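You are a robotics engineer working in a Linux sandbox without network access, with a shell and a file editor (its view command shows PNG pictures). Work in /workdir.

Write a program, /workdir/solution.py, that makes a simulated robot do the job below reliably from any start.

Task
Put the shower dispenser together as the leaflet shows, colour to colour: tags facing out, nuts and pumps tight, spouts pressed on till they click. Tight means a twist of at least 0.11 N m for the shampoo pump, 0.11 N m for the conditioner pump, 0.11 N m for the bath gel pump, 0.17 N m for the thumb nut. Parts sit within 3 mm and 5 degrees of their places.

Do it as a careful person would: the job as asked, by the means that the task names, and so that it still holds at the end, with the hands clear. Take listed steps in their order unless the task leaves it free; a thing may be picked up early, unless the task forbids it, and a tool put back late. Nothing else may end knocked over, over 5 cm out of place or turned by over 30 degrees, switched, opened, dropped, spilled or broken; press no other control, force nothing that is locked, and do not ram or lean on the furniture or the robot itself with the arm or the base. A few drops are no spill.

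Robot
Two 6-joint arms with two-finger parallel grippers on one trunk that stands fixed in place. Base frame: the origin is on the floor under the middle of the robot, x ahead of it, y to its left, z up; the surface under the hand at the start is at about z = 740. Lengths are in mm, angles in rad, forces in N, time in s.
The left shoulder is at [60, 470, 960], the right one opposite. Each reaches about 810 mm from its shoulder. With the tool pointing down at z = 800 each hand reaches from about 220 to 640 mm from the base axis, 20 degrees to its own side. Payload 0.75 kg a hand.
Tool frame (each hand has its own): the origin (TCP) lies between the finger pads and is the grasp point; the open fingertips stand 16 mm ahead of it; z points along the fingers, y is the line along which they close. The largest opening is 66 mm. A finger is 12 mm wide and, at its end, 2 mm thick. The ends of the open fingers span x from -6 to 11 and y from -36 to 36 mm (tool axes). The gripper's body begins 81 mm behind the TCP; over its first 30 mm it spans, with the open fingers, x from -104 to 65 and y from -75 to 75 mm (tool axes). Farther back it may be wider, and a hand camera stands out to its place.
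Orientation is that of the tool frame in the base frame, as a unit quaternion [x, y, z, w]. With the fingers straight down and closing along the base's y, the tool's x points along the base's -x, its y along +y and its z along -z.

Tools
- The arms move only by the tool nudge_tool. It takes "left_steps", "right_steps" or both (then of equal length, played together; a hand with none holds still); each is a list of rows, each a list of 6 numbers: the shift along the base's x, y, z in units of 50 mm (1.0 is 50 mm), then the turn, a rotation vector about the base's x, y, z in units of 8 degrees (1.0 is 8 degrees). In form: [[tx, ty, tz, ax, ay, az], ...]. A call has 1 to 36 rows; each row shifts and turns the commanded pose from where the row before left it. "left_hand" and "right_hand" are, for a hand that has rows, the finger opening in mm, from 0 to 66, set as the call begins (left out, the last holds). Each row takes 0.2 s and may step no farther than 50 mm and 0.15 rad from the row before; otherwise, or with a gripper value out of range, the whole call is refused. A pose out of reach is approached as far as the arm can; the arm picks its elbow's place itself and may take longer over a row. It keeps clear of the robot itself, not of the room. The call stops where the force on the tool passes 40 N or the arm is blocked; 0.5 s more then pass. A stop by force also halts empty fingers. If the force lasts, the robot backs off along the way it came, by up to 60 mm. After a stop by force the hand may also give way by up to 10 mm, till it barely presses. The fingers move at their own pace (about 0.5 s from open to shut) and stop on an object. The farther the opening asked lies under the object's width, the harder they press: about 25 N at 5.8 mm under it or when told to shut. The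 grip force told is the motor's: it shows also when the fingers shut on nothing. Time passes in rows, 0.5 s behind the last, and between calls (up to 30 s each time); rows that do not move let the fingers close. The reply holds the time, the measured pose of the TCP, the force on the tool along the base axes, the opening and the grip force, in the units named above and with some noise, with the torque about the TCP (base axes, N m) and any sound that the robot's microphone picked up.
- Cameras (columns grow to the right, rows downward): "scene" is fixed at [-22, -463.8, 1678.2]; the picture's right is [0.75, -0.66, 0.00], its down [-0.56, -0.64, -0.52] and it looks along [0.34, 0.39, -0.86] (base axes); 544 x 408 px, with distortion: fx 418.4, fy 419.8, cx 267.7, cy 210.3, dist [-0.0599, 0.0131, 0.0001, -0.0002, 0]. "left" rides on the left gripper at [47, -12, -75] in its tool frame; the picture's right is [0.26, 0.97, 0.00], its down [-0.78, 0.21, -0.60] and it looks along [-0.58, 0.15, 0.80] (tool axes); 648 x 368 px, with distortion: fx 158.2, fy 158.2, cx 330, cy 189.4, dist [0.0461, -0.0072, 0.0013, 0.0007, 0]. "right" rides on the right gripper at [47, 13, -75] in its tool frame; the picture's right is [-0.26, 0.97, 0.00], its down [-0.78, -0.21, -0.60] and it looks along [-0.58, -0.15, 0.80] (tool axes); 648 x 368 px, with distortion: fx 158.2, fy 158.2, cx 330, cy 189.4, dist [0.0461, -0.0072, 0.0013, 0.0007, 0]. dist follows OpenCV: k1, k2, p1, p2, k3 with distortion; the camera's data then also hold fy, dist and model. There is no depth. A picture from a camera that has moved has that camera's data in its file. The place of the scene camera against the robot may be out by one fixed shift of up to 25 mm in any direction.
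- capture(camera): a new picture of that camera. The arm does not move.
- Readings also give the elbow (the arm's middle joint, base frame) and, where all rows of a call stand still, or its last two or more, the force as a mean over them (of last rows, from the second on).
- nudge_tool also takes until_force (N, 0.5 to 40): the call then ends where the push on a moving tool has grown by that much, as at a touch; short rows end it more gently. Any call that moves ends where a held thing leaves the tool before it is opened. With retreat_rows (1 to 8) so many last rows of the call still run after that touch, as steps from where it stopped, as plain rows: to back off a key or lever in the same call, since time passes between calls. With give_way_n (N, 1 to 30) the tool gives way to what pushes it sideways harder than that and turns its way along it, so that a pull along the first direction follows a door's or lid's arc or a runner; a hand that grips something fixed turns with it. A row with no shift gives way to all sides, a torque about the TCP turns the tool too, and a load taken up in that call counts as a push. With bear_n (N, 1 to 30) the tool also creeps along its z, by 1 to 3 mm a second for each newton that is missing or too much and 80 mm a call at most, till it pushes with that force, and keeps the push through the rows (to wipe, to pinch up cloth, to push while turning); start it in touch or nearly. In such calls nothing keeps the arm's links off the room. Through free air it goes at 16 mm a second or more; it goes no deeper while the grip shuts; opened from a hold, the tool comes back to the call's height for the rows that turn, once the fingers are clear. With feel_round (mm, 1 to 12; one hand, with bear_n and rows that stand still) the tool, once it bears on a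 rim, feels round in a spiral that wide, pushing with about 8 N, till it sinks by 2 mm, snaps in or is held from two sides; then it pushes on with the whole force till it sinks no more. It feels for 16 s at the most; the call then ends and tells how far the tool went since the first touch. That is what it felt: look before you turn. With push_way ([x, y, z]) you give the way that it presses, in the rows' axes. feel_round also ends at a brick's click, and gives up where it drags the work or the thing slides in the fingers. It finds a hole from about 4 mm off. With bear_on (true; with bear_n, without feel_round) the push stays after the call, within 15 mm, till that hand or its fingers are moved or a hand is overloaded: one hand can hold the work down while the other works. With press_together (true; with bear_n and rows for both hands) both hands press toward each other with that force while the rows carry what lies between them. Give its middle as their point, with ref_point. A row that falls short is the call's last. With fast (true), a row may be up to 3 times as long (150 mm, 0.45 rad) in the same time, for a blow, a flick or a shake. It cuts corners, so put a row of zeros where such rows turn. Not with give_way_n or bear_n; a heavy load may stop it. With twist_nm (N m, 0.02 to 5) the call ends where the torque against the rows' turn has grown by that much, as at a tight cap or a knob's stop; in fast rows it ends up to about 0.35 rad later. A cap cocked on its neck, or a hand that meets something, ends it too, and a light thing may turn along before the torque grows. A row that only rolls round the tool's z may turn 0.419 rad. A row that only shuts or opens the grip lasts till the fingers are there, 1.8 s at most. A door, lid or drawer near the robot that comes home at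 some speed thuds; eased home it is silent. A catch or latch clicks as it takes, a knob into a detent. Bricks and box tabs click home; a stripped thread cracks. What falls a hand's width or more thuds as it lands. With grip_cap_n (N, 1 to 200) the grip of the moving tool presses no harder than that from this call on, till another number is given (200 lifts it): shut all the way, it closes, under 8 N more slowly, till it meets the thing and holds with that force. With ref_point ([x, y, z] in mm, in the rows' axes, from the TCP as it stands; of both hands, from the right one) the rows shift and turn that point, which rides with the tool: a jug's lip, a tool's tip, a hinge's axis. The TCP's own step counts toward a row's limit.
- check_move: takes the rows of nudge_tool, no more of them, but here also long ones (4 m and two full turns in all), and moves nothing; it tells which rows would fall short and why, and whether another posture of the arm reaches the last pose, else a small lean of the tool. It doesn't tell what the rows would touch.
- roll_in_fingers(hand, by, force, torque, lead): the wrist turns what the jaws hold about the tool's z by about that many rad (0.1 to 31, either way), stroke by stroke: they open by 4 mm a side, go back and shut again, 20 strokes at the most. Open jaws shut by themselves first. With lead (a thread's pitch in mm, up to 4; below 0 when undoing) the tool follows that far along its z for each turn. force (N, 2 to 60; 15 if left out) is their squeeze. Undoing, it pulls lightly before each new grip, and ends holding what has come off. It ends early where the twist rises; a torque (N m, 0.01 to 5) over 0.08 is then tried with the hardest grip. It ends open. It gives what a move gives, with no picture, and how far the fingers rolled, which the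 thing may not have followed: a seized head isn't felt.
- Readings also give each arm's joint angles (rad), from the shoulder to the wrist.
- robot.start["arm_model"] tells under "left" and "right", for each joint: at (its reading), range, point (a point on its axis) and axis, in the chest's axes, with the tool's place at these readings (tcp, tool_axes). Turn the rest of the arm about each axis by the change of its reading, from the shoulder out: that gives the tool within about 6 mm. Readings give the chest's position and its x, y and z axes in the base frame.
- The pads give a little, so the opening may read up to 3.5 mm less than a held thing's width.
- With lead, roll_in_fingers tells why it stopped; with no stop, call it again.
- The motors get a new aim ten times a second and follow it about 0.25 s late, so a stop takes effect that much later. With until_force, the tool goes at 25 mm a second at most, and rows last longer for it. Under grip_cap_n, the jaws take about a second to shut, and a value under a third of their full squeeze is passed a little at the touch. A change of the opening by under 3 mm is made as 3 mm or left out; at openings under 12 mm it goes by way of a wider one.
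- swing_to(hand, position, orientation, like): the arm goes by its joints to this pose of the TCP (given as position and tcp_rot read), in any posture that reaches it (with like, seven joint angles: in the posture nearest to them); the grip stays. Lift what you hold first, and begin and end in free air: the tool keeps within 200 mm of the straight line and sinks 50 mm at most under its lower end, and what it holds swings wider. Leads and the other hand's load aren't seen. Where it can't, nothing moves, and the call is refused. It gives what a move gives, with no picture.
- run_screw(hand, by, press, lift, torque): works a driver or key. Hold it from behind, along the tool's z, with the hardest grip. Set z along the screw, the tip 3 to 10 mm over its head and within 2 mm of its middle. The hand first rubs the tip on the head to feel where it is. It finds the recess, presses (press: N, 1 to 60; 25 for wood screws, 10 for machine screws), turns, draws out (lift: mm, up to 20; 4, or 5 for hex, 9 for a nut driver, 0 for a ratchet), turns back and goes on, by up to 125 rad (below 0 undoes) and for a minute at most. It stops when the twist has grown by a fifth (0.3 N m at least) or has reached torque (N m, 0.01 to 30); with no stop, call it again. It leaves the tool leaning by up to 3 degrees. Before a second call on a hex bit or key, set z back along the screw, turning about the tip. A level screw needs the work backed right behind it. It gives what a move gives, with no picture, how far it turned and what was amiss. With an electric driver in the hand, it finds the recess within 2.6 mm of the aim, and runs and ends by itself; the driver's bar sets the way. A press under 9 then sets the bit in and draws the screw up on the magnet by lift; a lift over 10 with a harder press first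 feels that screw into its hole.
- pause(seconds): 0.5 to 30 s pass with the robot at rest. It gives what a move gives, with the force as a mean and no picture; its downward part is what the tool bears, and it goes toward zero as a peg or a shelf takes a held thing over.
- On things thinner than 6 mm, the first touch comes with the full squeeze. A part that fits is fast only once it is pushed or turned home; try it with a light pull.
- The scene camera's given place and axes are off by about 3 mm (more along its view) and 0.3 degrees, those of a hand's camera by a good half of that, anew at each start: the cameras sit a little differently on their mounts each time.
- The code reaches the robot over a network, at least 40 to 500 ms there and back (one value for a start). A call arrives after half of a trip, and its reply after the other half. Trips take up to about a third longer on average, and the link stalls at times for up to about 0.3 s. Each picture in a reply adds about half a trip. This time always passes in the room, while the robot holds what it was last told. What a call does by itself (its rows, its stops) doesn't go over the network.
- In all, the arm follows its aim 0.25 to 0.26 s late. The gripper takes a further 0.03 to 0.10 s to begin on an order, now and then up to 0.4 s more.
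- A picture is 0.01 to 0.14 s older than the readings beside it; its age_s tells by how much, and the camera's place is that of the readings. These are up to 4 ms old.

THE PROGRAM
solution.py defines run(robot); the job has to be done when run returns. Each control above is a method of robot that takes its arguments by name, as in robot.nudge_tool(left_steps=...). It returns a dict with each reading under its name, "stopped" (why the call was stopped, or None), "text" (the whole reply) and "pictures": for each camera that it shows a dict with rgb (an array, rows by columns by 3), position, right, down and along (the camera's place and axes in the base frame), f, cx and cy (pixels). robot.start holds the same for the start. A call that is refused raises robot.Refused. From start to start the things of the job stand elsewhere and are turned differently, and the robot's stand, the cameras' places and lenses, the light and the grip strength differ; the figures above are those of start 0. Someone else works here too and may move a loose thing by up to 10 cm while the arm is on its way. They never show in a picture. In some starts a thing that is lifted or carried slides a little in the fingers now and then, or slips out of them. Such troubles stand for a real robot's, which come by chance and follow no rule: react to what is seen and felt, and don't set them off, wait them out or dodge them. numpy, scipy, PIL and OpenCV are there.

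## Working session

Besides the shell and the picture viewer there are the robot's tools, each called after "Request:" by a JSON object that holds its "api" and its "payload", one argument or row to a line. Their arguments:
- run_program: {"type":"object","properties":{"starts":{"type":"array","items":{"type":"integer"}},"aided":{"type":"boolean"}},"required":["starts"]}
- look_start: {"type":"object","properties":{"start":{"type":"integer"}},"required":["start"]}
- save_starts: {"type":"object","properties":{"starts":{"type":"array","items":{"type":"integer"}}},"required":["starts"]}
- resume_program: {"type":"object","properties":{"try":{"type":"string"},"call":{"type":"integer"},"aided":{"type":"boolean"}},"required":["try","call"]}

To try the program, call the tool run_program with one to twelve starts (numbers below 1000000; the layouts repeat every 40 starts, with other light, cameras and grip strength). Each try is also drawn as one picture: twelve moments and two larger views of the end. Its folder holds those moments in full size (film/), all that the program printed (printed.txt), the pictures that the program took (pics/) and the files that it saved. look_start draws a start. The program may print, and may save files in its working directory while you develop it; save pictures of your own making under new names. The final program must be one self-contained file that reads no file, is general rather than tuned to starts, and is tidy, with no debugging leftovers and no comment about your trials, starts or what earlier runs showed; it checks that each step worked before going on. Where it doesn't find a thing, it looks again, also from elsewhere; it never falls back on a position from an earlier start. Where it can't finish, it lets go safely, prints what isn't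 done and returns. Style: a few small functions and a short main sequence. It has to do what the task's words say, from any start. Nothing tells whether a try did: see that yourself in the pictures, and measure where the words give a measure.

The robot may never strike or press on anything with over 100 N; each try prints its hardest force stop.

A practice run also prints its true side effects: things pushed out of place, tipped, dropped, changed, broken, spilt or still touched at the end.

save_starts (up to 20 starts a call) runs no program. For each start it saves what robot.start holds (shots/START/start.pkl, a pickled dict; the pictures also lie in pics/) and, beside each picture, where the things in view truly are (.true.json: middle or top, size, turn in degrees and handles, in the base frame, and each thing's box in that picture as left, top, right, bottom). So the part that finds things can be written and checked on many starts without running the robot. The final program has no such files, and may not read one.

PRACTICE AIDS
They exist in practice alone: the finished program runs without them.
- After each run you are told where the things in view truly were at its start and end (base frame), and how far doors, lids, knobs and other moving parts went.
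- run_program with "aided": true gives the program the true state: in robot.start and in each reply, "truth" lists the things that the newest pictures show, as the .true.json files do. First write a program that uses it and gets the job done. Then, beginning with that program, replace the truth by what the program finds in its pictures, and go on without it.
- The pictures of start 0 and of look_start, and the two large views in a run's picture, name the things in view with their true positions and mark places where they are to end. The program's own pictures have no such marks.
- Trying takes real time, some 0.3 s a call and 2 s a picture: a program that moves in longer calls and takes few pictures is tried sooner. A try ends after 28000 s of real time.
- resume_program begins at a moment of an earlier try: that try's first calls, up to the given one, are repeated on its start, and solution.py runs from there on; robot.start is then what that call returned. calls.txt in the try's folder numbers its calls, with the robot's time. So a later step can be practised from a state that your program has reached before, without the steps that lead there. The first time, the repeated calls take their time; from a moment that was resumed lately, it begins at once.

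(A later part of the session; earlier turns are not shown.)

```bash
cd /workdir; cat src/a_kin.py src/b_models.py
```

```text
import numpy as np
import cv2
from collections import namedtuple
from functools import lru_cache
from heapq import heapify, heappop, heappush
from itertools import islice, product
from operator import itemgetter
from numpy.linalg import inv, norm
from scipy.spatial import ConvexHull, cKDTree
from scipy.spatial.transform import Rotation
from notes import note  # DEV

# ---------------------------------------------------------------- poses

TABLE = 740.0
DEG = np.pi / 180
UP = np.array([0.0, 0.0, 1.0])
UNITS = np.array([1, 1, 1, DEG, DEG, DEG])  # DEV


def unit(v):
    return v / (norm(v, axis=-1, keepdims=True) + 1e-12)


def shift(x=0.0, y=0.0, z=0.0):
    m = np.eye(4)
    m[:3, 3] = x, y, z
    return m


def turn(axis, angle):
    """A turn about the x (0), y (1) or z (2) axis."""
    i, j = (axis + 1) % 3, (axis + 2) % 3
    m = np.eye(4)
    m[i, i] = m[j, j] = np.cos(angle)
    m[j, i] = np.sin(angle)
    m[i, j] = -m[j, i]
    return m


def pose_of(six):
    """The pose given by a shift and a rotation vector."""
    m = shift(*six[:3])
    m[:3, :3] = cv2.Rodrigues(np.array(six[3:], float))[0]
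    return m


def six_of(pose):
    return np.r_[pose[:3, 3], Rotation.from_matrix(pose[:3, :3]).as_rotvec()]


def gap(a, b):
    """Shift and rotation vector, in base axes, that lead from pose a to pose b."""
    return np.r_[b[:3, 3] - a[:3, 3], Rotation.from_matrix(b[:3, :3] @ a[:3, :3].T).as_rotvec()]


def moved(pose, six):
    m = pose_of(six)
    m[:3, :3] = m[:3, :3] @ pose[:3, :3]
    m[:3, 3] += pose[:3, 3]
    return m


def line(start, goal, step):
    way = gap(start, goal)
    n = int(max(norm(way[:3]), norm(way[3:]) * 300) / step) + 1
    return [moved(start, way * k / n) for k in range(1, n + 1)]


def apply(pose, points):
    return np.asarray(points, float) @ pose[:3, :3].T + pose[:3, 3]


def on_table(x, y, yaw, z=0.0):
    return shift(x, y, TABLE + z) @ turn(2, yaw)


def yaw_of(pose):
    return np.arctan2(pose[1, 0], pose[0, 0])


def tilt_of(pose):
    return np.arccos(np.clip(pose[2, 2], -1, 1))


def tool_down(yaw=0.0, lean=0.0, way=None):
    """Fingers down, the camera looking toward `yaw`, the fingers leaning out toward `way`."""
    way = yaw if way is None else way
    return turn(2, way) @ turn(1, -lean) @ turn(2, yaw - way) @ turn(1, np.pi)


# ---------------------------------------------------------------- arm kinematics

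SHOULDER = {"left": np.array([60.0, 470.0, 960.0]), "right": np.array([60.0, -470.0, 960.0])}
UPPER, CRANK, FOREARM, HAND = np.hypot(59.55, 300), np.arctan2(59.55, 300), 300.0, 199.8
JOINT_LOW = np.array([-3.054, -1.815, CRANK + 0.17, -3.054, 0.17, -3.054])
JOINT_HIGH = np.array([3.054, 1.2217, 2.75, 3.054, 2.199, 3.054])
JOINT_AXIS = (2, 1, 1, 2, 1, 2)
LINK = (np.eye(4), np.eye(4), shift(59.55, 0, 300), shift(z=FOREARM), np.eye(4), np.eye(4))


def frames(side, q):
    """The frame behind each of the six joints, then that of the tool."""
    out = [shift(*SHOULDER[side])]
    for link, axis, angle in zip(LINK, JOINT_AXIS, q):
        out.append(out[-1] @ link @ turn(axis, angle))
    return np.array(out[1:] + [out[-1] @ shift(z=HAND)])


def forward(side, q):
    return frames(side, q)[-1]


def inverse(side, tool):
    """Joint angles, elbow up, for a tool pose; None where it is too far."""
    wrist = tool[:3, 3] - tool[:3, 2] * HAND - SHOULDER[side]
    cos = (wrist @ wrist - UPPER ** 2 - FOREARM ** 2) / (2 * UPPER * FOREARM)
    if abs(cos) > 1:
        return None
    bend = np.arccos(cos)
    swing = np.arctan2(wrist[1], wrist[0])
    rise = np.arctan2(norm(wrist[:2]), wrist[2]) - np.arctan2(FOREARM * np.sin(bend), UPPER + FOREARM * cos)
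    w = (turn(2, swing) @ turn(1, rise + bend)).T @ tool
    return np.array([swing, rise - CRANK, bend + CRANK, np.arctan2(w[1, 2], w[0, 2]),
                     np.arccos(np.clip(w[2, 2], -1, 1)), np.arctan2(w[2, 1], -w[2, 0])])


def jacobian(side, q):
    f = frames(side, q)
    axes = f[range(6), :3, JOINT_AXIS]
    return np.r_[np.cross(axes, f[6, :3, 3] - f[:6, :3, 3]).T, axes.T]


def weight_torque(q):
    """About what the arm's own weight puts on each joint (N m)."""
    sin, cos = np.sin([q[1] + q[2], q[3], q[4]]), np.cos([q[1] + q[2], q[3], q[4]])
    elbow = 3.75 * sin[0] + 0.9 * (sin[0] * cos[2] + cos[0] * cos[1] * sin[2])
    return np.array([0, elbow + 6.12 * np.sin(q[1] + CRANK), elbow, -0.9 * sin[0] * sin[1] * sin[2],
                     0.9 * (cos[0] * sin[2] + sin[0] * cos[1] * cos[2]), 0])
from a_kin import *  # DEV

# ---------------------------------------------------------------- shapes of the parts


class Model:
    """A thing made of convex pieces, each given as (material, corner points)."""

    def __init__(self, pieces, step=2.0):
        self.pieces, self.corners = pieces, np.vstack([corners for _, corners in pieces])
        self.material = np.array([material for material, _ in pieces] + ["none"])
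        planes, samples = [], []
        for k, (_, corners) in enumerate(pieces):
            hull = ConvexHull(corners)
            faces = hull.equations
            planes.append(np.unique(faces.round(4) + 0.0, axis=0))
            for (f, j), g in np.ndenumerate(hull.neighbors):
                if g > f and faces[f, :3] @ faces[g, :3] < 0.9995:
                    a, b = corners[np.delete(hull.simplices[f], j)]
                    n = max(1, round(norm(b - a) / step))
                    samples += [(k, *(a + (b - a) * (i + 0.5) / n), *unit(b - a), *faces[f], *faces[g]) for i in range(n)]
        self.first = np.cumsum([0] + [len(p) for p in planes[:-1]])
        self.planes = np.vstack(planes)
        piece, self.points, self.tangent, self.face1, self.face2 = np.split(np.array(samples), [1, 4, 7, 11], 1)
        self.piece = piece[:, 0].astype(int)
        self.centre = (self.points.min(0) + self.points.max(0)) / 2
        self.radius = norm(self.points - self.centre, axis=1).max() + step

    def cast(self, eye, rays):
        """How far each ray goes before it meets the thing, and the piece that it meets (-1: none)."""
        slope = (rays @ self.planes[:, :3].T).astype(np.float32)
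        slope[slope == 0] = 1e-9
        t = -(self.planes @ np.r_[eye, 1]).astype(np.float32) / slope
        enter = np.maximum.reduceat(np.where(slope < 0, t, 0), self.first, 1)
        leave = np.minimum.reduceat(np.where(slope > 0, t, np.inf), self.first, 1)
        enter[enter > leave] = np.inf
        depth = enter.min(1)
        return depth, np.where(np.isfinite(depth), enter.argmin(1), -1)

    def outline(self, eye, clear=0.012):
        """The samples where, seen from `eye`, a material ends; their outward directions; the material."""
        e = np.r_[eye, 1]
        i = np.flatnonzero((self.face1 @ e) * (self.face2 @ e) < 0)
        reach, rays = norm(self.points[i] - eye, axis=1), unit(self.points[i] - eye)
        out = unit(np.cross(self.tangent[i], rays))
        out *= np.sign(np.sum(out * (self.face1[i, :3] + self.face2[i, :3]), 1))[:, None]
        (d0, inner), (d1, outer), (_, beyond) = (self.cast(eye, rays + out * s) for s in (-3e-4, 3e-4, clear))
        own, of = self.material[self.piece[i]], self.material
        ok = ((of[inner] == own) & ((inner == self.piece[i]) | (d0 > reach - 1)) & (of[outer] != own)
              & (of[beyond] == of[outer]) & (d1 > reach - 1.5) & (own != "unseen"))
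        return i[ok], out[ok], own[ok]


def box(x0, x1, y0, y1, z0, z1):
    return np.array(list(product((x0, x1), (y0, y1), (z0, z1))), float)


def lathe(profile, x=0.0, y=0.0, sides=24):
    a = np.arange(sides) * 2 * np.pi / sides
    return np.vstack([np.c_[x + r * np.cos(a), y + r * np.sin(a), np.full(sides, z)] for r, z in profile])


def round_square(half, radius, z):
    return [((half - radius + radius * np.cos(a)) * sx, (half - radius + radius * np.sin(a)) * sy, z)
            for sx, sy, a in product((1, -1), (1, -1), np.linspace(0, np.pi / 2, 4))]


PITCH, POST, ROW, CLIP = 75.0, 128.0, 5.0, -46.3
BAY = {"green": -PITCH, "pink": 0.0, "yellow": PITCH}


def holder_shape():
    pieces = [("steel", box(-144.6, 144.6, -55, 54.6, 7.6, 7.9)), ("steel", box(-144.6, 144.6, 51.3, 54.6, 7.9, 84.8))]
    for x, s in product(BAY.values(), (-1, 1)):
        pieces += [("black", box(x - 26.7, x + 26.7, ROW + s * 23.8, ROW + s * 26.7, 7.9, 27.7)),
                   ("black", box(x + s * 23.8, x + s * 26.7, ROW - 26.7, ROW + 26.7, 7.9, 27.7)),
                   ("black", box(x + s * 25.6, x + s * 28.9, CLIP - 5.9, CLIP + 5.9, 7.9, 22))]
        pieces += [("black", box(x + s * 20.1, x + s * 28.9, CLIP + t * 3, CLIP + t * 5.9, 7.9, 22)) for t in (-1, 1)]
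    for x in (-POST, POST):
        pieces += [("bright", lathe([(6.6, 8), (6.6, 121.7)], x, ROW, 16)), ("unseen", lathe([(3, 121.7), (3, 138)], x, ROW, 8))]
    return pieces


def refill_shape(colour):
    body = round_square(21.6, 9.6, 0.5) + round_square(22.8, 9.6, 3) + round_square(22.8, 9.6, 104) + round_square(15.6, 12.6, 111.2)
    return [(colour, np.array(body)), (colour, lathe([(11.8, 111.2), (11.8, 137.2)]))]


def tag_shape(colour):
    return [(colour, np.r_[box(-25, 25, -2, 2, 1.8, 31.7), box(-23.2, 23.2, -2, 2, 0, 33.5)])]


def plate_shape():
    return ([("slate", box(-142, 142, -21.9, 21.9, 0, 6))]
            + [("bright", lathe([(13.9, 6), (13.9, 6.1)], x)) for x in BAY.values()]
            + [("black", lathe([(3.9, 6), (3.9, 6.1)], x, sides=12)) for x in (-POST, POST)])


def nut_shape():
    return [("steel", lathe([(11.9, 10.2), (11.9, 11.5)])), ("black", lathe([(3.4, 11.6), (3.4, 11.7)], sides=12))]


def pump_shape(colour):
    """The origin is the middle of the collar's lower rim."""
    white = ([(6.7, 17.6), (6.7, 26)], [(3, 26), (3, 35.2)], [(5.2, 0), (5.2, -17.5), (2, -25.8)], [(2, -25.8), (2, -108)])
    return [(colour, lathe([(16.1, 0), (16.1, 16), (14.8, 17.6)]))] + [("white", lathe(p, sides=12)) for p in white]


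def spout_shape(colour):
    root, bend, mouth = (apply(shift(0, -y, z) @ turn(0, tilt * DEG), lathe([(r, 0)], sides=8))
                         for r, y, z, tilt in ((3.3, 10, 15.8, 90), (2.8, 32.8, 15.8, 90), (2.5, 36.4, 12.2, 135)))
    return [(colour, lathe([(11.4, 0.3), (11.9, 19), (11.4, 20)])), (colour, np.r_[root, bend]), (colour, np.r_[bend, mouth])]


@lru_cache(None)
def fingers(opening):
    pieces = []
    for s in (-1, 1):
        wedge = np.r_[box(-2.2, 8.4, 0.3, 2.1, 15.2, 15.2), box(20.2, 20.2, 7.3, 29.2, -45, -45), box(-29.7, -29.7, 8.5, 26.9, -57.4, -57.4)]
        knuckle = lathe([(10, 7.3), (10, 26.9)], 16.4, -50, 12)[:, [0, 2, 1]]
        for corners in (wedge, knuckle, box(-18.9, 18.3, 7.3, 26.9, -81, -56)):
            pieces.append(("black", (corners + [0, opening / 2, 0]) * [1, s, 1]))
    return Model(pieces, 1.0)


def spins(count):
    return [turn(2, 2 * np.pi * k / count) for k in range(count)]


PADS = shift(1.5, 0, 9)


def grips(point, width, yaws, leans, cost=0.0):
    """Ways to hold a part at a point: (cost, pose of the tool in the part's frame, width held)."""
    return [(cost, shift(*point) @ tool_down(yaw * DEG, lean * DEG) @ inv(PADS), width)
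            for yaw, lean in product(yaws, range(-leans, leans + 1, 8))]


class Thing:
    """Something on the table.

    solids: upright blocks (x0, x1, y0, y1, z0, z1, r), grown sideways by r, that the hands keep off.
    grips, alike: how it can be held, and which turns leave it the same.
    askew: by how many degrees a hand may lean sideways, since the shutting fingers will tilt it.
    rests: how it can lie on the table, the usual way first; rock: how far it may be tilted from that.
    place: where it belongs, in the holder's frame; thread, pitch: how far and how fast it screws down to there.
    ledges: the heights above its seat at which it can catch on its way in; feel: how far round to feel for the opening.
    firm: a grip on less than this width will only do for moving it about the table.
    swing: by about what angle it may swing between the pads.
    """

    solids, grips, alike, rests, rock, step = (), (), spins(1), spins(1), 0.01, 1.2
    askew, firm, ledges, feel, swing, thread, pitch = (), 0, (), 3.0, 0.0, 0.0, 0.0

    def __init__(self, name, place=None, *colour):
        self.name, self.place, self.model = name, place, Model(self.shape(*colour), self.step)
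        self.pose, self.last_seen, self.seat, self.turned, self.done = None, None, None, 0.0, False

    def whole_turn(self):
        return 2 * np.pi * self.thread / self.pitch

    def turned_like(self, pose, other):
        """Of the poses that look the same as this one, that which is nearest to the other."""
        angle, step = yaw_of(inv(pose) @ other), 2 * np.pi / len(self.alike)
        return pose @ turn(2, angle if step < 1 else step * round(angle / step))

    def top(self, pose):
        return (self.model.corners @ pose[2, :3]).max() + pose[2, 3]


class Holder(Thing):
    shape, step = staticmethod(holder_shape), 2.5
    solids = ([(-145, 145, -55, 55, 0, 8, 0), (-145, 145, 51, 55, 0, 86, 0)]
              + [(x, x, ROW, ROW, 0, z, r) for x in (-POST, POST) for z, r in ((122, 6.5), (138, 3))]
              + [(x + d - 4.5, x + d + 4.5, CLIP - 6, CLIP + 6, 0, 22, 0) for x in BAY.values() for d in (-24.5, 24.5)])
    grips = (sum((grips((x, ROW, 18), 4, (90, 270), 48) for x in (-100, -25, 25, 100)), [])
             + sum((grips((x, -20, 18), 4, (0, 180), 48) for x in BAY.values()), [])
             + sum((grips((x, ROW, z), 13, range(0, 360, 20), 56, z / 20) for x in (-POST, POST) for z in (35, 65)), [])
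             + sum((grips((x, 53, 60), 4, (0, 180), 48, 4) for x in (-120, 0, 120)), []))


class Tag(Thing):
    shape = staticmethod(tag_shape)
    solids, ledges, feel, rock = [(-25, 25, -2.5, 2.5, 0, 34, 0)], [14.0], 2.2, 0.03
    rests = [shift(z=5), shift(), shift(z=2) @ turn(0, -90 * DEG)]
    grips = grips((0, 0, 26), 5, (0, 180), 64) + grips((0, 0, 27), 50, (90, 270), 96, 1)
    flips = [np.eye(4)] + [shift(z=16.75) @ turn(axis, np.pi) @ shift(z=-16.75) for axis in range(3)]

    def turned_like(self, pose, other):
        return min((pose @ flip for flip in self.flips), key=lambda pose: norm(gap(pose, other)[3:]))


class Refill(Thing):
    shape = staticmethod(refill_shape)
    solids, alike, ledges = [(-14, 14, -14, 14, 0, 110, 9), (0, 0, 0, 0, 0, 138, 12.5)], spins(4), [20.0]
    firm, rests = 46, [shift(), shift(z=22.8) @ turn(1, 90 * DEG)]
    grips = grips((0, 0, 95), 46, range(0, 360, 90), 88) + grips((0, 0, 127), 24, range(0, 360, 15), 56, 4)


class Plate(Thing):
    shape = staticmethod(plate_shape)
    solids, alike, ledges, rests = [(-142, 142, -22, 22, 0, 6, 0)], spins(2), [24.0], [shift(z=12), shift()]
    swing = 0.15
    grips = grips((0, 0, 3), 44, (0, 180), 48) + sum((grips((x, 0, 4.5), 50, (90, 270), 32, 4) for x in (-PITCH / 2, PITCH / 2)), [])


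class Nut(Thing):
    shape = staticmethod(nut_shape)
    solids, alike, ledges = [(0, 0, 0, 0, 0, 12, 12.5)], spins(18), [5.0]
    thread, pitch, twists, hold = 6.0, 1.0, (0.13, 0.23), (12, 24)
    grips = grips((0, 0, 8.5), 24, range(0, 360, 20), 48)
    askew = (-12, 12)


class Pump(Thing):
    shape = staticmethod(pump_shape)
    solids = [(0, 0, 0, 0, z0, z1, r) for z0, z1, r in ((0, 17, 16.5), (-22, 26, 7), (-110, 36, 3))]
    alike, ledges, rests, rock = spins(24), [116.0, 9.0], [shift(z=16) @ turn(1, 85 * DEG)], 0.08
    thread, pitch, twists, hold = 6.0, 3.0, (0.11, 0.17), (11, 33)
    firm, feel, swing = 33, 5.0, 0.2
    grips = (sum((grips((0, 0, 8.5), 33, {roll, -roll, 180 + roll, 180 - roll}, 136, roll / 14) for roll in (0, 10, 20, 28)), [])
             + sum((grips((0, 0, z), 4, (-30, -15, 0, 15, 30, 150, 165, 180, 195, 210), 136, 5 - z / 40) for z in (-35, -55, -75, -95)), []))


class Spout(Thing):
    shape = staticmethod(spout_shape)
    solids, ledges = [(0, 0, 0, 0, 0, 20, 12.5), (-3.5, 3.5, -38, 0, 10, 19, 0)], [9.0]
    rests = [shift()] + [shift(z=11.7) @ turn(1, way * DEG) @ turn(2, way * DEG / 6) for way in (90, -90)]
    grips = grips((0, 0, 11), 24, (90, 270), 88) + grips((0, 0, 11), 24, (50, 70, 110, 130, 230, 250, 290, 310), 56, 0.7)
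    askew = (-22, -11, 11, 22)


class Fixture(Thing):
    """Something that is only in the way."""

    material, step, alike = "white", 4.0, spins(2)

    def shape(self):
        return [(self.material, lathe([(r, block[4]), (r, block[5])]) if r else box(*block)) for *block, r in self.solids]


class PumpStand(Fixture):
    solids = [(-85, 85, -35, 35, 0, 4, 0), (-85, 85, -20, 20, 116, 120, 0), (-85, -81, -20, 20, 4, 116, 0), (81, 85, -20, 20, 4, 116, 0)]


class TagStand(Fixture):
    material, solids = "steel", [(-110, 110, -20, 20, 0, 5, 0), (-110, 110, -8, 8, 5, 14, 0)]


class PlateRest(Fixture):
    solids = [(x, x + 10, y0, y1, 0, z, 0) for x in (-45, 35) for y0, y1, z in ((-30, 30, 12), (-30, -24, 20), (24, 30, 20))]


class Roll(Fixture):
    solids, alike = [(0, 0, 0, 0, 0, 230, 56)], spins(24)


class Leaflet(Fixture):
    material, alike = "steel", spins(1)
    solids = [(-211, 211, z * 0.49 - 2, 195, 0, z + 20, 0) for z in range(0, 261, 19)]

    def shape(self):
        return [(self.material, apply(turn(0, -26 * DEG), box(-210, 210, 0, 2, 0, 297)))]


HOLDER = Model(holder_shape(), 2.5)  # DEV
```

```bash
cd /workdir; cat src/d_arm.py src/f_bench.py
```

```text
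from c_vision import *  # DEV

# ---------------------------------------------------------------- calibration and arm control


JITTER = np.array([1.2, 1.8, 2.5, 2.5, 3, 3.5]) / 1000
STIFFNESS = np.array([43, 265, 227, 78, 37, 10.4]) * 1000


class Trouble(Exception):
    """A step that did not work."""


class Stopped(Trouble):
    """A move that the robot ended early."""


class Moved(Trouble):
    """The holder has been moved."""


class OutOfReach(Trouble):
    """A step for which there is no room."""


class Calibration:
    """Kalman filter over what the joint readings hide, with the holder as its landmark.

    For each arm: six joint offsets, six droops under weight, the camera's shift and turn on its
    mount and the shoulder's on the trunk. Then the holder's x, y and yaw.
    """

    PART = {"left": slice(0, 24), "right": slice(24, 48)}

    def __init__(self):
        arm = np.r_[np.array([1.2, 1.2, 1.2, 2.5, 1.5, 2.5]) * DEG, np.array([0, 0.05, 0.1, 0.3, 0.3, 0]) * DEG,
                    1.7, 1.7, 2.4, [0.2 * DEG] * 3, 3, 3, 2, [0.3 * DEG] * 3]
        self.x = np.zeros(51)
        self.cov = np.diag(np.r_[arm, arm, 0, 0, 0] ** 2)

    def state(self, side, x=None):
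        return (self.x if x is None else x)[self.PART[side]].reshape(4, 6)

    def holder(self, x=None):
        return on_table(*(self.x if x is None else x)[48:])

    def loosen_holder(self, by, pose=None):
        """Allow for the holder standing that many mm off."""
        self.cov[48:, 48:] += np.diag([by, by, by / 150]) ** 2
        if pose is not None:
            self.x[48:] = *pose[:2, 3], yaw_of(pose)

    def bend(self, side, q, x=None):
        offsets, droops = self.state(side, x)[:2]
        return offsets + droops * weight_torque(q)

    def trunk(self, side, x=None):
        return shift(*SHOULDER[side]) @ pose_of(self.state(side, x)[3]) @ shift(*-SHOULDER[side])

    def tool(self, side, q, x=None):
        return self.trunk(side, x) @ forward(side, q + self.bend(side, q, x))

    def mount(self, arm, x=None):
        return arm.mount @ pose_of(self.state(arm.side, x)[2])

    def camera(self, picture, x=None):
        return self.tool(picture.arm.side, picture.q, x) @ self.mount(picture.arm, x)

    def loosen_joints(self, side):
        """Allow for what the model misses from one posture to the next."""
        offsets = np.arange(6) + self.PART[side].start
        self.cov[offsets, offsets] += (0.05 * DEG) ** 2

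    def learn(self, expected, fit):
        """Take in a fit in the camera's frame; expected(x) is the pose that a state foretells for it."""
        def miss(x):
            return six_of(inv(fit.pose) @ expected(x))
        noise = inv(fit.information + np.eye(6) * 1e-6) * 3 + np.diag(np.r_[[0.3] * 3, [0.1 * DEG] * 3] ** 2)
        x = self.x
        for _ in range(2):
            now = miss(x)
            slopes = np.array([(miss(x + e * 1e-5) - now) / 1e-5 for e in np.eye(len(x))]).T
            gain = self.cov @ slopes.T @ inv(slopes @ self.cov @ slopes.T + noise)
            x = self.x - gain @ (now + slopes @ (self.x - x))
        note('learn', fit.share, fit.count, 'before', miss(self.x) / UNITS, 'holder', x[48:] / [1, 1, DEG])  # DEV
        self.x, self.cov = x, self.cov - gain @ slopes @ self.cov


class Arm:
    """Moves one arm through joint angles, allowing for the slack that friction leaves in each joint."""

    def __init__(self, robot, side, calibration):
        self.robot, self.side, self.calibration = robot, side, calibration
        self.sounds, self.held, self.in_hand, self.parked = "", None, None, False
        self.take(robot.start)
        self.slack, self.slack_cov = np.ones((6, 2)), np.array([np.diag([0, 0.2]) ** 2] * 6)
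        self.start_anew()
        self.mount = inv(forward(side, self.q)) @ Picture(robot.start["pictures"][side]).given
        self.pictures = 0

    def start_anew(self):
        """The robot has made the measured pose its commanded one."""
        self.aim, self.heading, self.slack[:, 0] = self.q + self.sag(self.q), np.zeros(6), 0
        self.slack_cov[:, 0, 0] += 0.003 ** 2
        self.bare_slack = self.slack.copy()

    def take(self, reply):
        side = self.side
        q = np.delete(reply[side + "_joint angles"], 2) * ([1] * 6 if side == "right" else [-1, 1, 1, -1, 1, -1])
        read = shift(*reply[side + "_position"])
        read[:3, :3] = Rotation.from_quat(reply[side + "_tcp_rot"]).as_matrix()
        fine = inverse(side, moved(read, gap(read, forward(side, q)) * [0, 0, 0, 0.5, 0.5, 0.5]))
        self.q = q if fine is None or abs(fine - q).max() > 0.05 else fine
        self.opening, self.grip = reply[side + "_gripper_width"], reply[side + "_grasp_force"]
        self.reply, self.sounds = reply, self.sounds + str(reply.get("heard") or "")

    def tool(self, q=None):
        return self.calibration.tool(self.side, self.q if q is None else q)

    def joints(self, tool, margin=0.03):
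        """The joint readings at which the tool truly has this pose; None where it cannot."""
        q = inverse(self.side, inv(self.calibration.trunk(self.side)) @ tool)
        if q is not None:
            q = q - self.calibration.bend(self.side, q - self.calibration.state(self.side)[0])
            if np.all((q > JOINT_LOW + margin) & (q < JOINT_HIGH - margin)):
                return q
        return None

    def path(self, tools):
        """Joint readings for some poses; the arm waits out those that it cannot reach."""
        path = [self.q]
        for tool in tools:
            q = self.joints(tool, -0.03)
            path.append(path[-1] if q is None else q)
        return path[1:]

    def play(self, q):
        return ([2.2, 10.5, 7.5, 2, 3.5, 3] + [0, 1.25, 0, 3, 3, 0] * abs(weight_torque(q))) / 1000

    def sag(self, q):
        return [0, -3.3, -1.2, -5, -5, 0] * weight_torque(q) / 1000

    def aim_for(self, q):
        return q + self.sag(q) + self.slack[:, 0] + self.slack[:, 1] * self.heading * self.play(q)

    def send(self, aims, opening=None, **options):
        rows = []
        for a, b in zip([self.aim, *aims], aims):
            step = gap(forward(self.side, a), forward(self.side, b))
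            only_rolls = abs(b - a)[:5].max() < 1e-6
            n = int(max(norm(step[:3]) / 49, norm(step[3:]) / (0.41 if only_rolls else 0.147))) + 1
            rows += [(step / n / [50, 50, 50, 8 * DEG, 8 * DEG, 8 * DEG]).tolist()] * n
        if opening is not None:
            options[self.side + "_hand"] = float(opening)
        for i in range(0, len(rows), 36):
            self.take(self.robot.nudge_tool(**{self.side + "_steps": rows[i:i + 36]}, **options))
            if self.reply["stopped"]:
                note('STOPPED', self.reply["stopped"])  # DEV
                self.start_anew()
                raise Stopped(f"the {self.side} arm was stopped: {self.reply['stopped']}")
        self.aim = np.array(aims[-1])

    def follow(self, path, push=None, **options):
        """Go through joint readings, one a row: in touch with a push (N), or in free air, which tells more about the slack."""
        start, aims = self.q, []
        for a, b, force in zip([start, *path], path, np.broadcast_to(0 if push is None else push, (len(path), 3))):
            self.heading = np.where(abs(b - a) > 2e-4, np.sign(b - a), self.heading)
            aims.append(self.aim_for(b) + force @ jacobian(self.side, b)[:3] / STIFFNESS)
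        self.send(aims + aims[-1:], **options)
        if push is None:
            travel = min(abs(self.q - start).max(), 0.5)
            for j, (lag, play) in enumerate(zip(self.aim - self.q - self.sag(self.q), self.play(self.q))):
                cov = self.slack_cov[j] + np.diag([play * 0.15, 0.03]) ** 2 * (travel + 0.05)
                h = np.array([1, self.heading[j] * play])
                gain = cov @ h / (h @ cov @ h + JITTER[j] ** 2)
                self.slack[j] += gain * (lag - h @ self.slack[j])
                self.slack_cov[j] = cov - np.outer(gain, h @ cov)

    def sweep(self, a, b, step=42.0, straight=False):
        """Joint readings from a to b, evenly spaced in the joints or along the tool's straight way."""
        if straight:
            path = [self.joints(tool, -0.03) for tool in line(self.tool(a), self.tool(b), step)]
            return None if any(q is None for q in path) or abs(np.diff([a, *path], axis=0)).max() > 0.3 else path
        tools = [forward(self.side, a + (b - a) * t) for t in np.linspace(0, 1, 7)]
        fastest = max(max(norm(g[:3]), norm(g[3:]) * 330) for g in map(gap, tools, tools[1:])) * 6
        return list(np.linspace(a, b, int(fastest / step) + 2)[1:])

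    def go(self, goal, step=25.0, push=None):
        """Go straight to a pose; with a push (N), bear down with that much at the end."""
        path = self.path(line(self.tool(), goal, step))
        self.follow(path, None if push is None else np.linspace(0, -push * UP, len(path) + 1)[1:])

    def settle(self, goal, within=0.8, tries=4):
        """Correct till the tool is that near to a pose."""
        for k in range(tries):
            miss = gap(self.tool(), goal)
            if norm(miss * [1, 1, 0.4, 30, 30, 30]) < within:
                break
            self.go(goal)
        note('settle', k, gap(self.tool(), goal) / [1, 1, 1, DEG, DEG, DEG])  # DEV

    def swing(self, axis, grip, first, last, step, **options):
        """Carry a grip round the z of `axis` from one angle to another."""
        path, aims = self.path([axis @ turn(2, a) @ grip for a in np.linspace(first, last, int(abs(last - first) / step) + 2)]), []
        for a, b in zip(path, path[1:]):
            self.heading = np.clip((b - a) / step / 0.02, -1, 1)
            aims.append(self.aim_for(b))
        self.send(aims, **options)

    def angle_round(self, axis, grip, first, last):
        """At which angle of a swing the tool stands."""
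        angles = np.linspace(first, last, 25)
        paths = [(self.joints(axis @ turn(2, a) @ grip, -0.1), a) for a in angles]
        near = min((norm(q - self.q), a) for q, a in paths if q is not None)[1]
        return near + yaw_of(inv(axis @ turn(2, near)) @ self.tool() @ inv(grip))

    def outward(self):
        """The level directions away from the shoulder and round it."""
        out = unit((self.tool()[:3, 3] - SHOULDER[self.side]) * [1, 1, 0])
        return out, np.cross(UP, out)

    def rake(self, tool, size, rock):
        """Bear down and zigzag across a pose, away from the shoulder: that way the joints leave the hand free to drop."""
        (out, aside), phases = self.outward(), np.r_[0, 0, np.linspace(0, 7 * np.pi, 29)]
        path = self.path([moved(tool, [*size * ((a / 10 - 1) * out + np.sin(a) * aside), 0, 0, rock * np.sin(a * 4 / 7)]) for a in phases])
        self.follow(path, 0.3 * (out + np.outer(np.cos(phases), aside)) - 3 * UP)

    def side_play(self):
        """How far the hand follows an order to go 12 mm from side to side."""
        (_, aside), tool, ends = self.outward(), self.tool(), []
        for way in (6, -6):
            self.follow(self.path([shift(*way * aside) @ tool] * 2), -1.5 * UP)
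            ends.append(self.tool()[:3, 3] @ aside)
        note('side play', ends[0] - ends[1])  # DEV
        self.follow(self.path([shift(*(np.mean(ends) - ends[1]) * aside) @ self.tool()]), -1.5 * UP)
        return ends[0] - ends[1]

    def hold(self, thing, in_hand=None):
        """Note what the fingers hold now; its weight changes the slack."""
        self.held, self.in_hand, self.held_width = thing, in_hand, self.opening
        if thing is None:
            self.slack = self.bare_slack
        else:
            self.bare_slack = self.slack.copy()
            self.slack_cov[1:5, 0, 0] += 0.004 ** 2 * isinstance(thing, (Refill, Plate))

    def relax(self, opening=None):
        """Stop pushing any way."""
        self.heading = np.zeros(6)
        self.send([self.aim_for(self.q)] * 2, opening)

    def jaws(self, opening):
        """Open or shut the fingers, and wait till they are there."""
        self.relax(opening)
        for _ in range(3):
            if self.grip < 12 if opening == 0 else abs(self.opening - opening) > 3:
                self.send([self.aim])

    def look(self):
        picture = Picture(self.robot.capture(camera=self.side)["pictures"][self.side])
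        self.pictures += 1
        mount = inv(forward(self.side, self.q)) @ picture.given
        self.mount = moved(self.mount, gap(self.mount, mount) / self.pictures)
        self.q = inverse(self.side, picture.given @ inv(self.mount))
        picture.arm, picture.q = self, self.q
        picture.screens = [(fingers(round(self.opening)), inv(self.calibration.mount(self)))]
        return picture
from e_plan import *  # DEV

# ---------------------------------------------------------------- what is where

PRODUCT = {"green": "shampoo", "pink": "conditioner", "yellow": "bath gel"}
MIDDLE_OF_TABLE = (180, 750, -400, 400)
HOLDER_VIEWS = ((50, 15, 0, 0), (30, 10, 55, 0), (90, 30, 45, 45), (70, 30, 0, 0), (30, 10, -55, 0), (90, 30, -45, -45))
TABLE_VIEWS = ((270, 130), (420, 130), (560, 150), (570, 450), (420, 450), (260, 450))


class Bench:
    """The two arms and all that is known of the things on the table."""

    def __init__(self, robot):
        def three(kind, y, z):
            return [kind(f"{PRODUCT[colour]} {kind.__name__.lower()}", shift(x, y, z), colour) for colour, x in BAY.items()]
        self.robot, self.calibration = robot, Calibration()
        self.arms = [Arm(robot, side, self.calibration) for side in SHOULDER]
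        self.holder, self.plate, self.plate_rest = Holder("holder", np.eye(4)), Plate("lock plate", shift(0, ROW, 121.5)), PlateRest("plate rest")
        tags, refills, pumps, spouts = three(Tag, CLIP, 8), three(Refill, ROW, 8), three(Pump, ROW, 132), three(Spout, ROW, 158)
        nuts = [Nut("thumb nut", shift(x, ROW, 127.5)) for x in (-POST, POST)]
        self.steps = [tags, refills, [self.plate], nuts, pumps, spouts]
        self.things = [self.holder, Leaflet("leaflet"), Roll("roll"), PumpStand("pump stand"), self.plate, self.plate_rest,
                       TagStand("tag stand"), *refills, *pumps, *spouts, *tags, *nuts]

    def known(self, *but):
        """The things whose poses are known; those that sit on the holder go with it."""
        for thing in self.things:
            if thing.seat is not None:
                thing.pose = self.calibration.holder() @ thing.seat
        return [thing for thing in self.things if thing.pose is not None and thing not in but]

    def built(self):
        return self.holder, *(thing for thing in self.things if thing.done)

    def room(self, *but):
        return Room({thing: thing.pose for thing in self.known(*but)})

    def view(self, picture, *but):
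        """A picture as a view of the base frame, with all that may hide a thing in it."""
        frame = inv(self.calibration.camera(picture))
        return picture, frame, picture.screens + [(thing.model, frame @ thing.pose) for thing in self.known(*but)]


def travel(bench, arm, q, opening=None):
    """Take an arm, with what it holds, to some joint readings; the other arm makes way first."""
    for other in bench.arms:
        if other is not arm:
            park(bench, other)
    path = None if q is None else route(bench.room(), arm, arm.q, q, opening or arm.opening, arm.held, arm.in_hand)
    if path is None:
        raise Trouble(f"the {arm.side} arm finds no clear way")
    arm.parked = False
    arm.follow(path, opening=opening if arm.held is None else None)


def park(bench, arm):
    if not arm.parked:
        path = route(bench.room(), arm, arm.q, home(arm), arm.opening, arm.held, arm.in_hand)
        if path is None:
            raise Trouble(f"the {arm.side} arm finds no clear way back")
        arm.follow(path)
        arm.parked = True


def bearing(arm, point):
    return np.arctan2(*(point[:2] - SHOULDER[arm.side][:2])[::-1])


def look_from(bench, places, opening=14):
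    """A picture from the first of some (arm, tool pose) that can be got to: a list of one, or of none."""
    room = bench.room()
    for arm, tool in places:
        if room.strain(arm, tool, opening, -10 * UP) < 4.5 and route(room, arm, arm.q, arm.joints(tool), opening, arm.held, arm.in_hand):
            travel(bench, arm, arm.joints(tool), opening)
            return [arm.look()]
    return []


def stances(arm, spot, yaw, lean=0, aside=0.0):
    """Poses of a hand at a spot, leaning out more and more."""
    return [(arm, shift(*spot) @ tool_down(yaw, lean * DEG, bearing(arm, spot) + aside)) for lean in range(lean, 66, 8)]


def look_at(bench, point, normal):
    """A close picture of a point, from the side that a normal tells."""
    def cost(place):
        arm, tool = place
        sight = point - apply(tool, arm.mount[:3, 3])
        return norm(sight) / 40 + leaning(tool) + arm.parked + norm(point - SHOULDER[arm.side]) / 100 - 12 * min(-unit(sight) @ normal, 0.65) - sight[0] / 200
    places = [(arm, shift(*point) @ tool_down(yaw * DEG, lean * DEG, bearing(arm, point)) @ shift(0.66 * far, 0, -far))
              for arm, far, yaw, lean in product(bench.arms, (65, 110, 170), range(0, 360, 20), (0, 15, 30, 45, 60))]
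    return look_from(bench, sorted(places, key=cost), 66)


@lru_cache(1)
def joined(things):
    """One model of the holder and the parts on it."""
    return Model([(material, apply(thing.place, corners)) for thing in things for material, corners in thing.model.pieces], 2.5)


def fit_holder(bench, view, guesses, reaches=(10, 8, 6, 4, 3, 2)):
    """The holder's pose in the camera's frame, from the best of some guesses in the base frame."""
    picture, frame, screens = view
    fits = [Fit([(picture, np.eye(4), screens)], joined(bench.built()), frame @ guess, [10] * 3 + [0.06] * 3, reaches) for guess in guesses]
    return max(fits, key=Fit.worth)


def sight_holder(bench, picture, camera):
    """Find the holder anywhere in one picture."""
    found = Finder([picture], [camera], MIDDLE_OF_TABLE).scan(bench.holder, np.eye(4), 2)
    guesses = [pose @ spin @ shift(y=y) for (_, pose), spin, y in product(found, spins(2), (-12, 0, 12))]
    fit = fit_holder(bench, (picture, inv(camera), None), guesses)
    note('sight holder', fit.share, fit.count, six_of(camera @ fit.pose) / UNITS)  # DEV
    if fit.share < 0.5 or fit.count < 80:
        return False
    bench.calibration.loosen_holder(30, camera @ fit.pose)
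    bench.holder.seat = np.eye(4)
    return True


def watch_holder(bench, picture, off=0.0):
    """Refine the calibration by a picture of the holder, which may show up to twice `off` mm from where it should.

    Tells whether the holder was there; None if too little of it is in view.
    """
    calibration = bench.calibration
    guesses = [calibration.holder() @ shift(x, y) for x, y in {(0, 0), (off, 0), (-off, 0), (0, off), (0, -off)}]
    fit = fit_holder(bench, bench.view(picture, *bench.built()), guesses, (10, 8) * (off > 0) + (6, 4, 3, 2))
    if fit.worth() < (0.48 if off else 0.4):
        note('holder unseen', fit.share, fit.count, fit.shown)  # DEV
        return False if fit.shown > 100 and fit.share < 0.33 else None
    calibration.loosen_joints(picture.arm.side)
    calibration.learn(lambda x: inv(calibration.camera(picture, x)) @ calibration.holder(x), fit)
    return True


def find_holder_again(bench):
    """Look where the holder has got to."""
    for normal in (UP, *-np.eye(3)[:2], np.eye(3)[1]):
        for picture in look_at(bench, apply(bench.calibration.holder(), (0, -40, 130)), normal):
            bench.calibration.loosen_holder(20)
            if watch_holder(bench, picture, 13) or sight_holder(bench, picture, bench.calibration.camera(picture)) and watch_holder(bench, picture):
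                return
    raise Trouble("the holder is not to be seen")


def check_holder(bench, picture):
    bench.calibration.loosen_holder(0.5)
    if watch_holder(bench, picture) is False:
        raise Moved("the holder is not where it was")


def watch_fingers(bench, picture):
    """Refine the camera's place on the hand by how it shows the fingers."""
    def expected(x=None):
        return inv(bench.calibration.mount(picture.arm, x))
    model = picture.screens[0][0]
    bench.calibration.learn(expected, Fit([(picture, np.eye(4), [])], model, expected(), [1.5] * 3 + [0.003] * 3, (10, 6, 4, 3, 2)))
    picture.screens = [(model, expected())]


def calibrate(bench, arm, first):
    """Look at the holder from several sides, to learn where the hand truly is."""
    good = 0
    for back, lean, yaw, aside in HOLDER_VIEWS * 2:
        centre = bench.calibration.holder()[:3, 3]
        way = bearing(arm, centre)
        spot = centre + apply(turn(2, way + aside * DEG), (-back, 0, 200))
        for picture in look_from(bench, stances(arm, spot, way + yaw * DEG, lean, aside * DEG), 66 if good % 3 else 30):
            watch_fingers(bench, picture)
            if good or not first or sight_holder(bench, picture, bench.calibration.camera(picture)):
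                good += watch_holder(bench, picture, 13 * (good < 3))
            first = True
        if good == len(HOLDER_VIEWS):
            return
    if good < 3:
        raise Trouble(f"the {arm.side} camera does not show the holder")


def table_views(bench, arm):
    out = np.sign(SHOULDER[arm.side][1])
    for x, y in TABLE_VIEWS:
        yield from look_from(bench, stances(arm, np.array([x, y * out, 980]), -15 * DEG * out))


def find_holder(bench):
    picture = Picture(bench.robot.capture(camera="scene")["pictures"]["scene"])
    if not sight_holder(bench, picture, picture.given):
        if not any(sight_holder(bench, view, view.given) for arm in bench.arms for view in table_views(bench, arm)):
            raise Trouble("the holder is not to be seen")


def find_things(bench, pictures, things, area=WHOLE_TABLE):
    """Look for some things in pictures: first the plain cases, lying the usual way, then the others."""
    finder = Finder(pictures, [bench.calibration.camera(picture) for picture in pictures], area)
    for thing in bench.known():
        finder.rule_out(thing)
    for (least, ways), thing in product(((0.62, 1), (0.44, None)), things):
        if thing.pose is None:
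            thing.pose = finder.find(thing, thing.rests[:ways], bench.known(), least)
            if thing.pose is not None:
                note('found', thing.name, finder.last, six_of(thing.pose) / UNITS)  # DEV
                finder.rule_out(thing)


def take_stock(bench):
    """Look over the whole table for everything that is not on the holder."""
    pictures = [picture for arm in bench.arms[::-1] for picture in table_views(bench, arm)]
    loose = [thing for thing in bench.things if thing.seat is None and thing is not bench.plate_rest]
    for thing in loose:
        thing.pose = thing.pose if isinstance(thing, Fixture) else None
    find_things(bench, pictures, loose)


def get_bearings(bench):
    for arm in bench.arms:
        park(bench, arm)
    find_holder(bench)
    for arm in bench.arms:
        calibrate(bench, arm, arm is bench.arms[0])
    take_stock(bench)
    if bench.plate.pose is not None:
        bench.plate_rest.pose = bench.plate.pose @ inv(Plate.rests[0])
```

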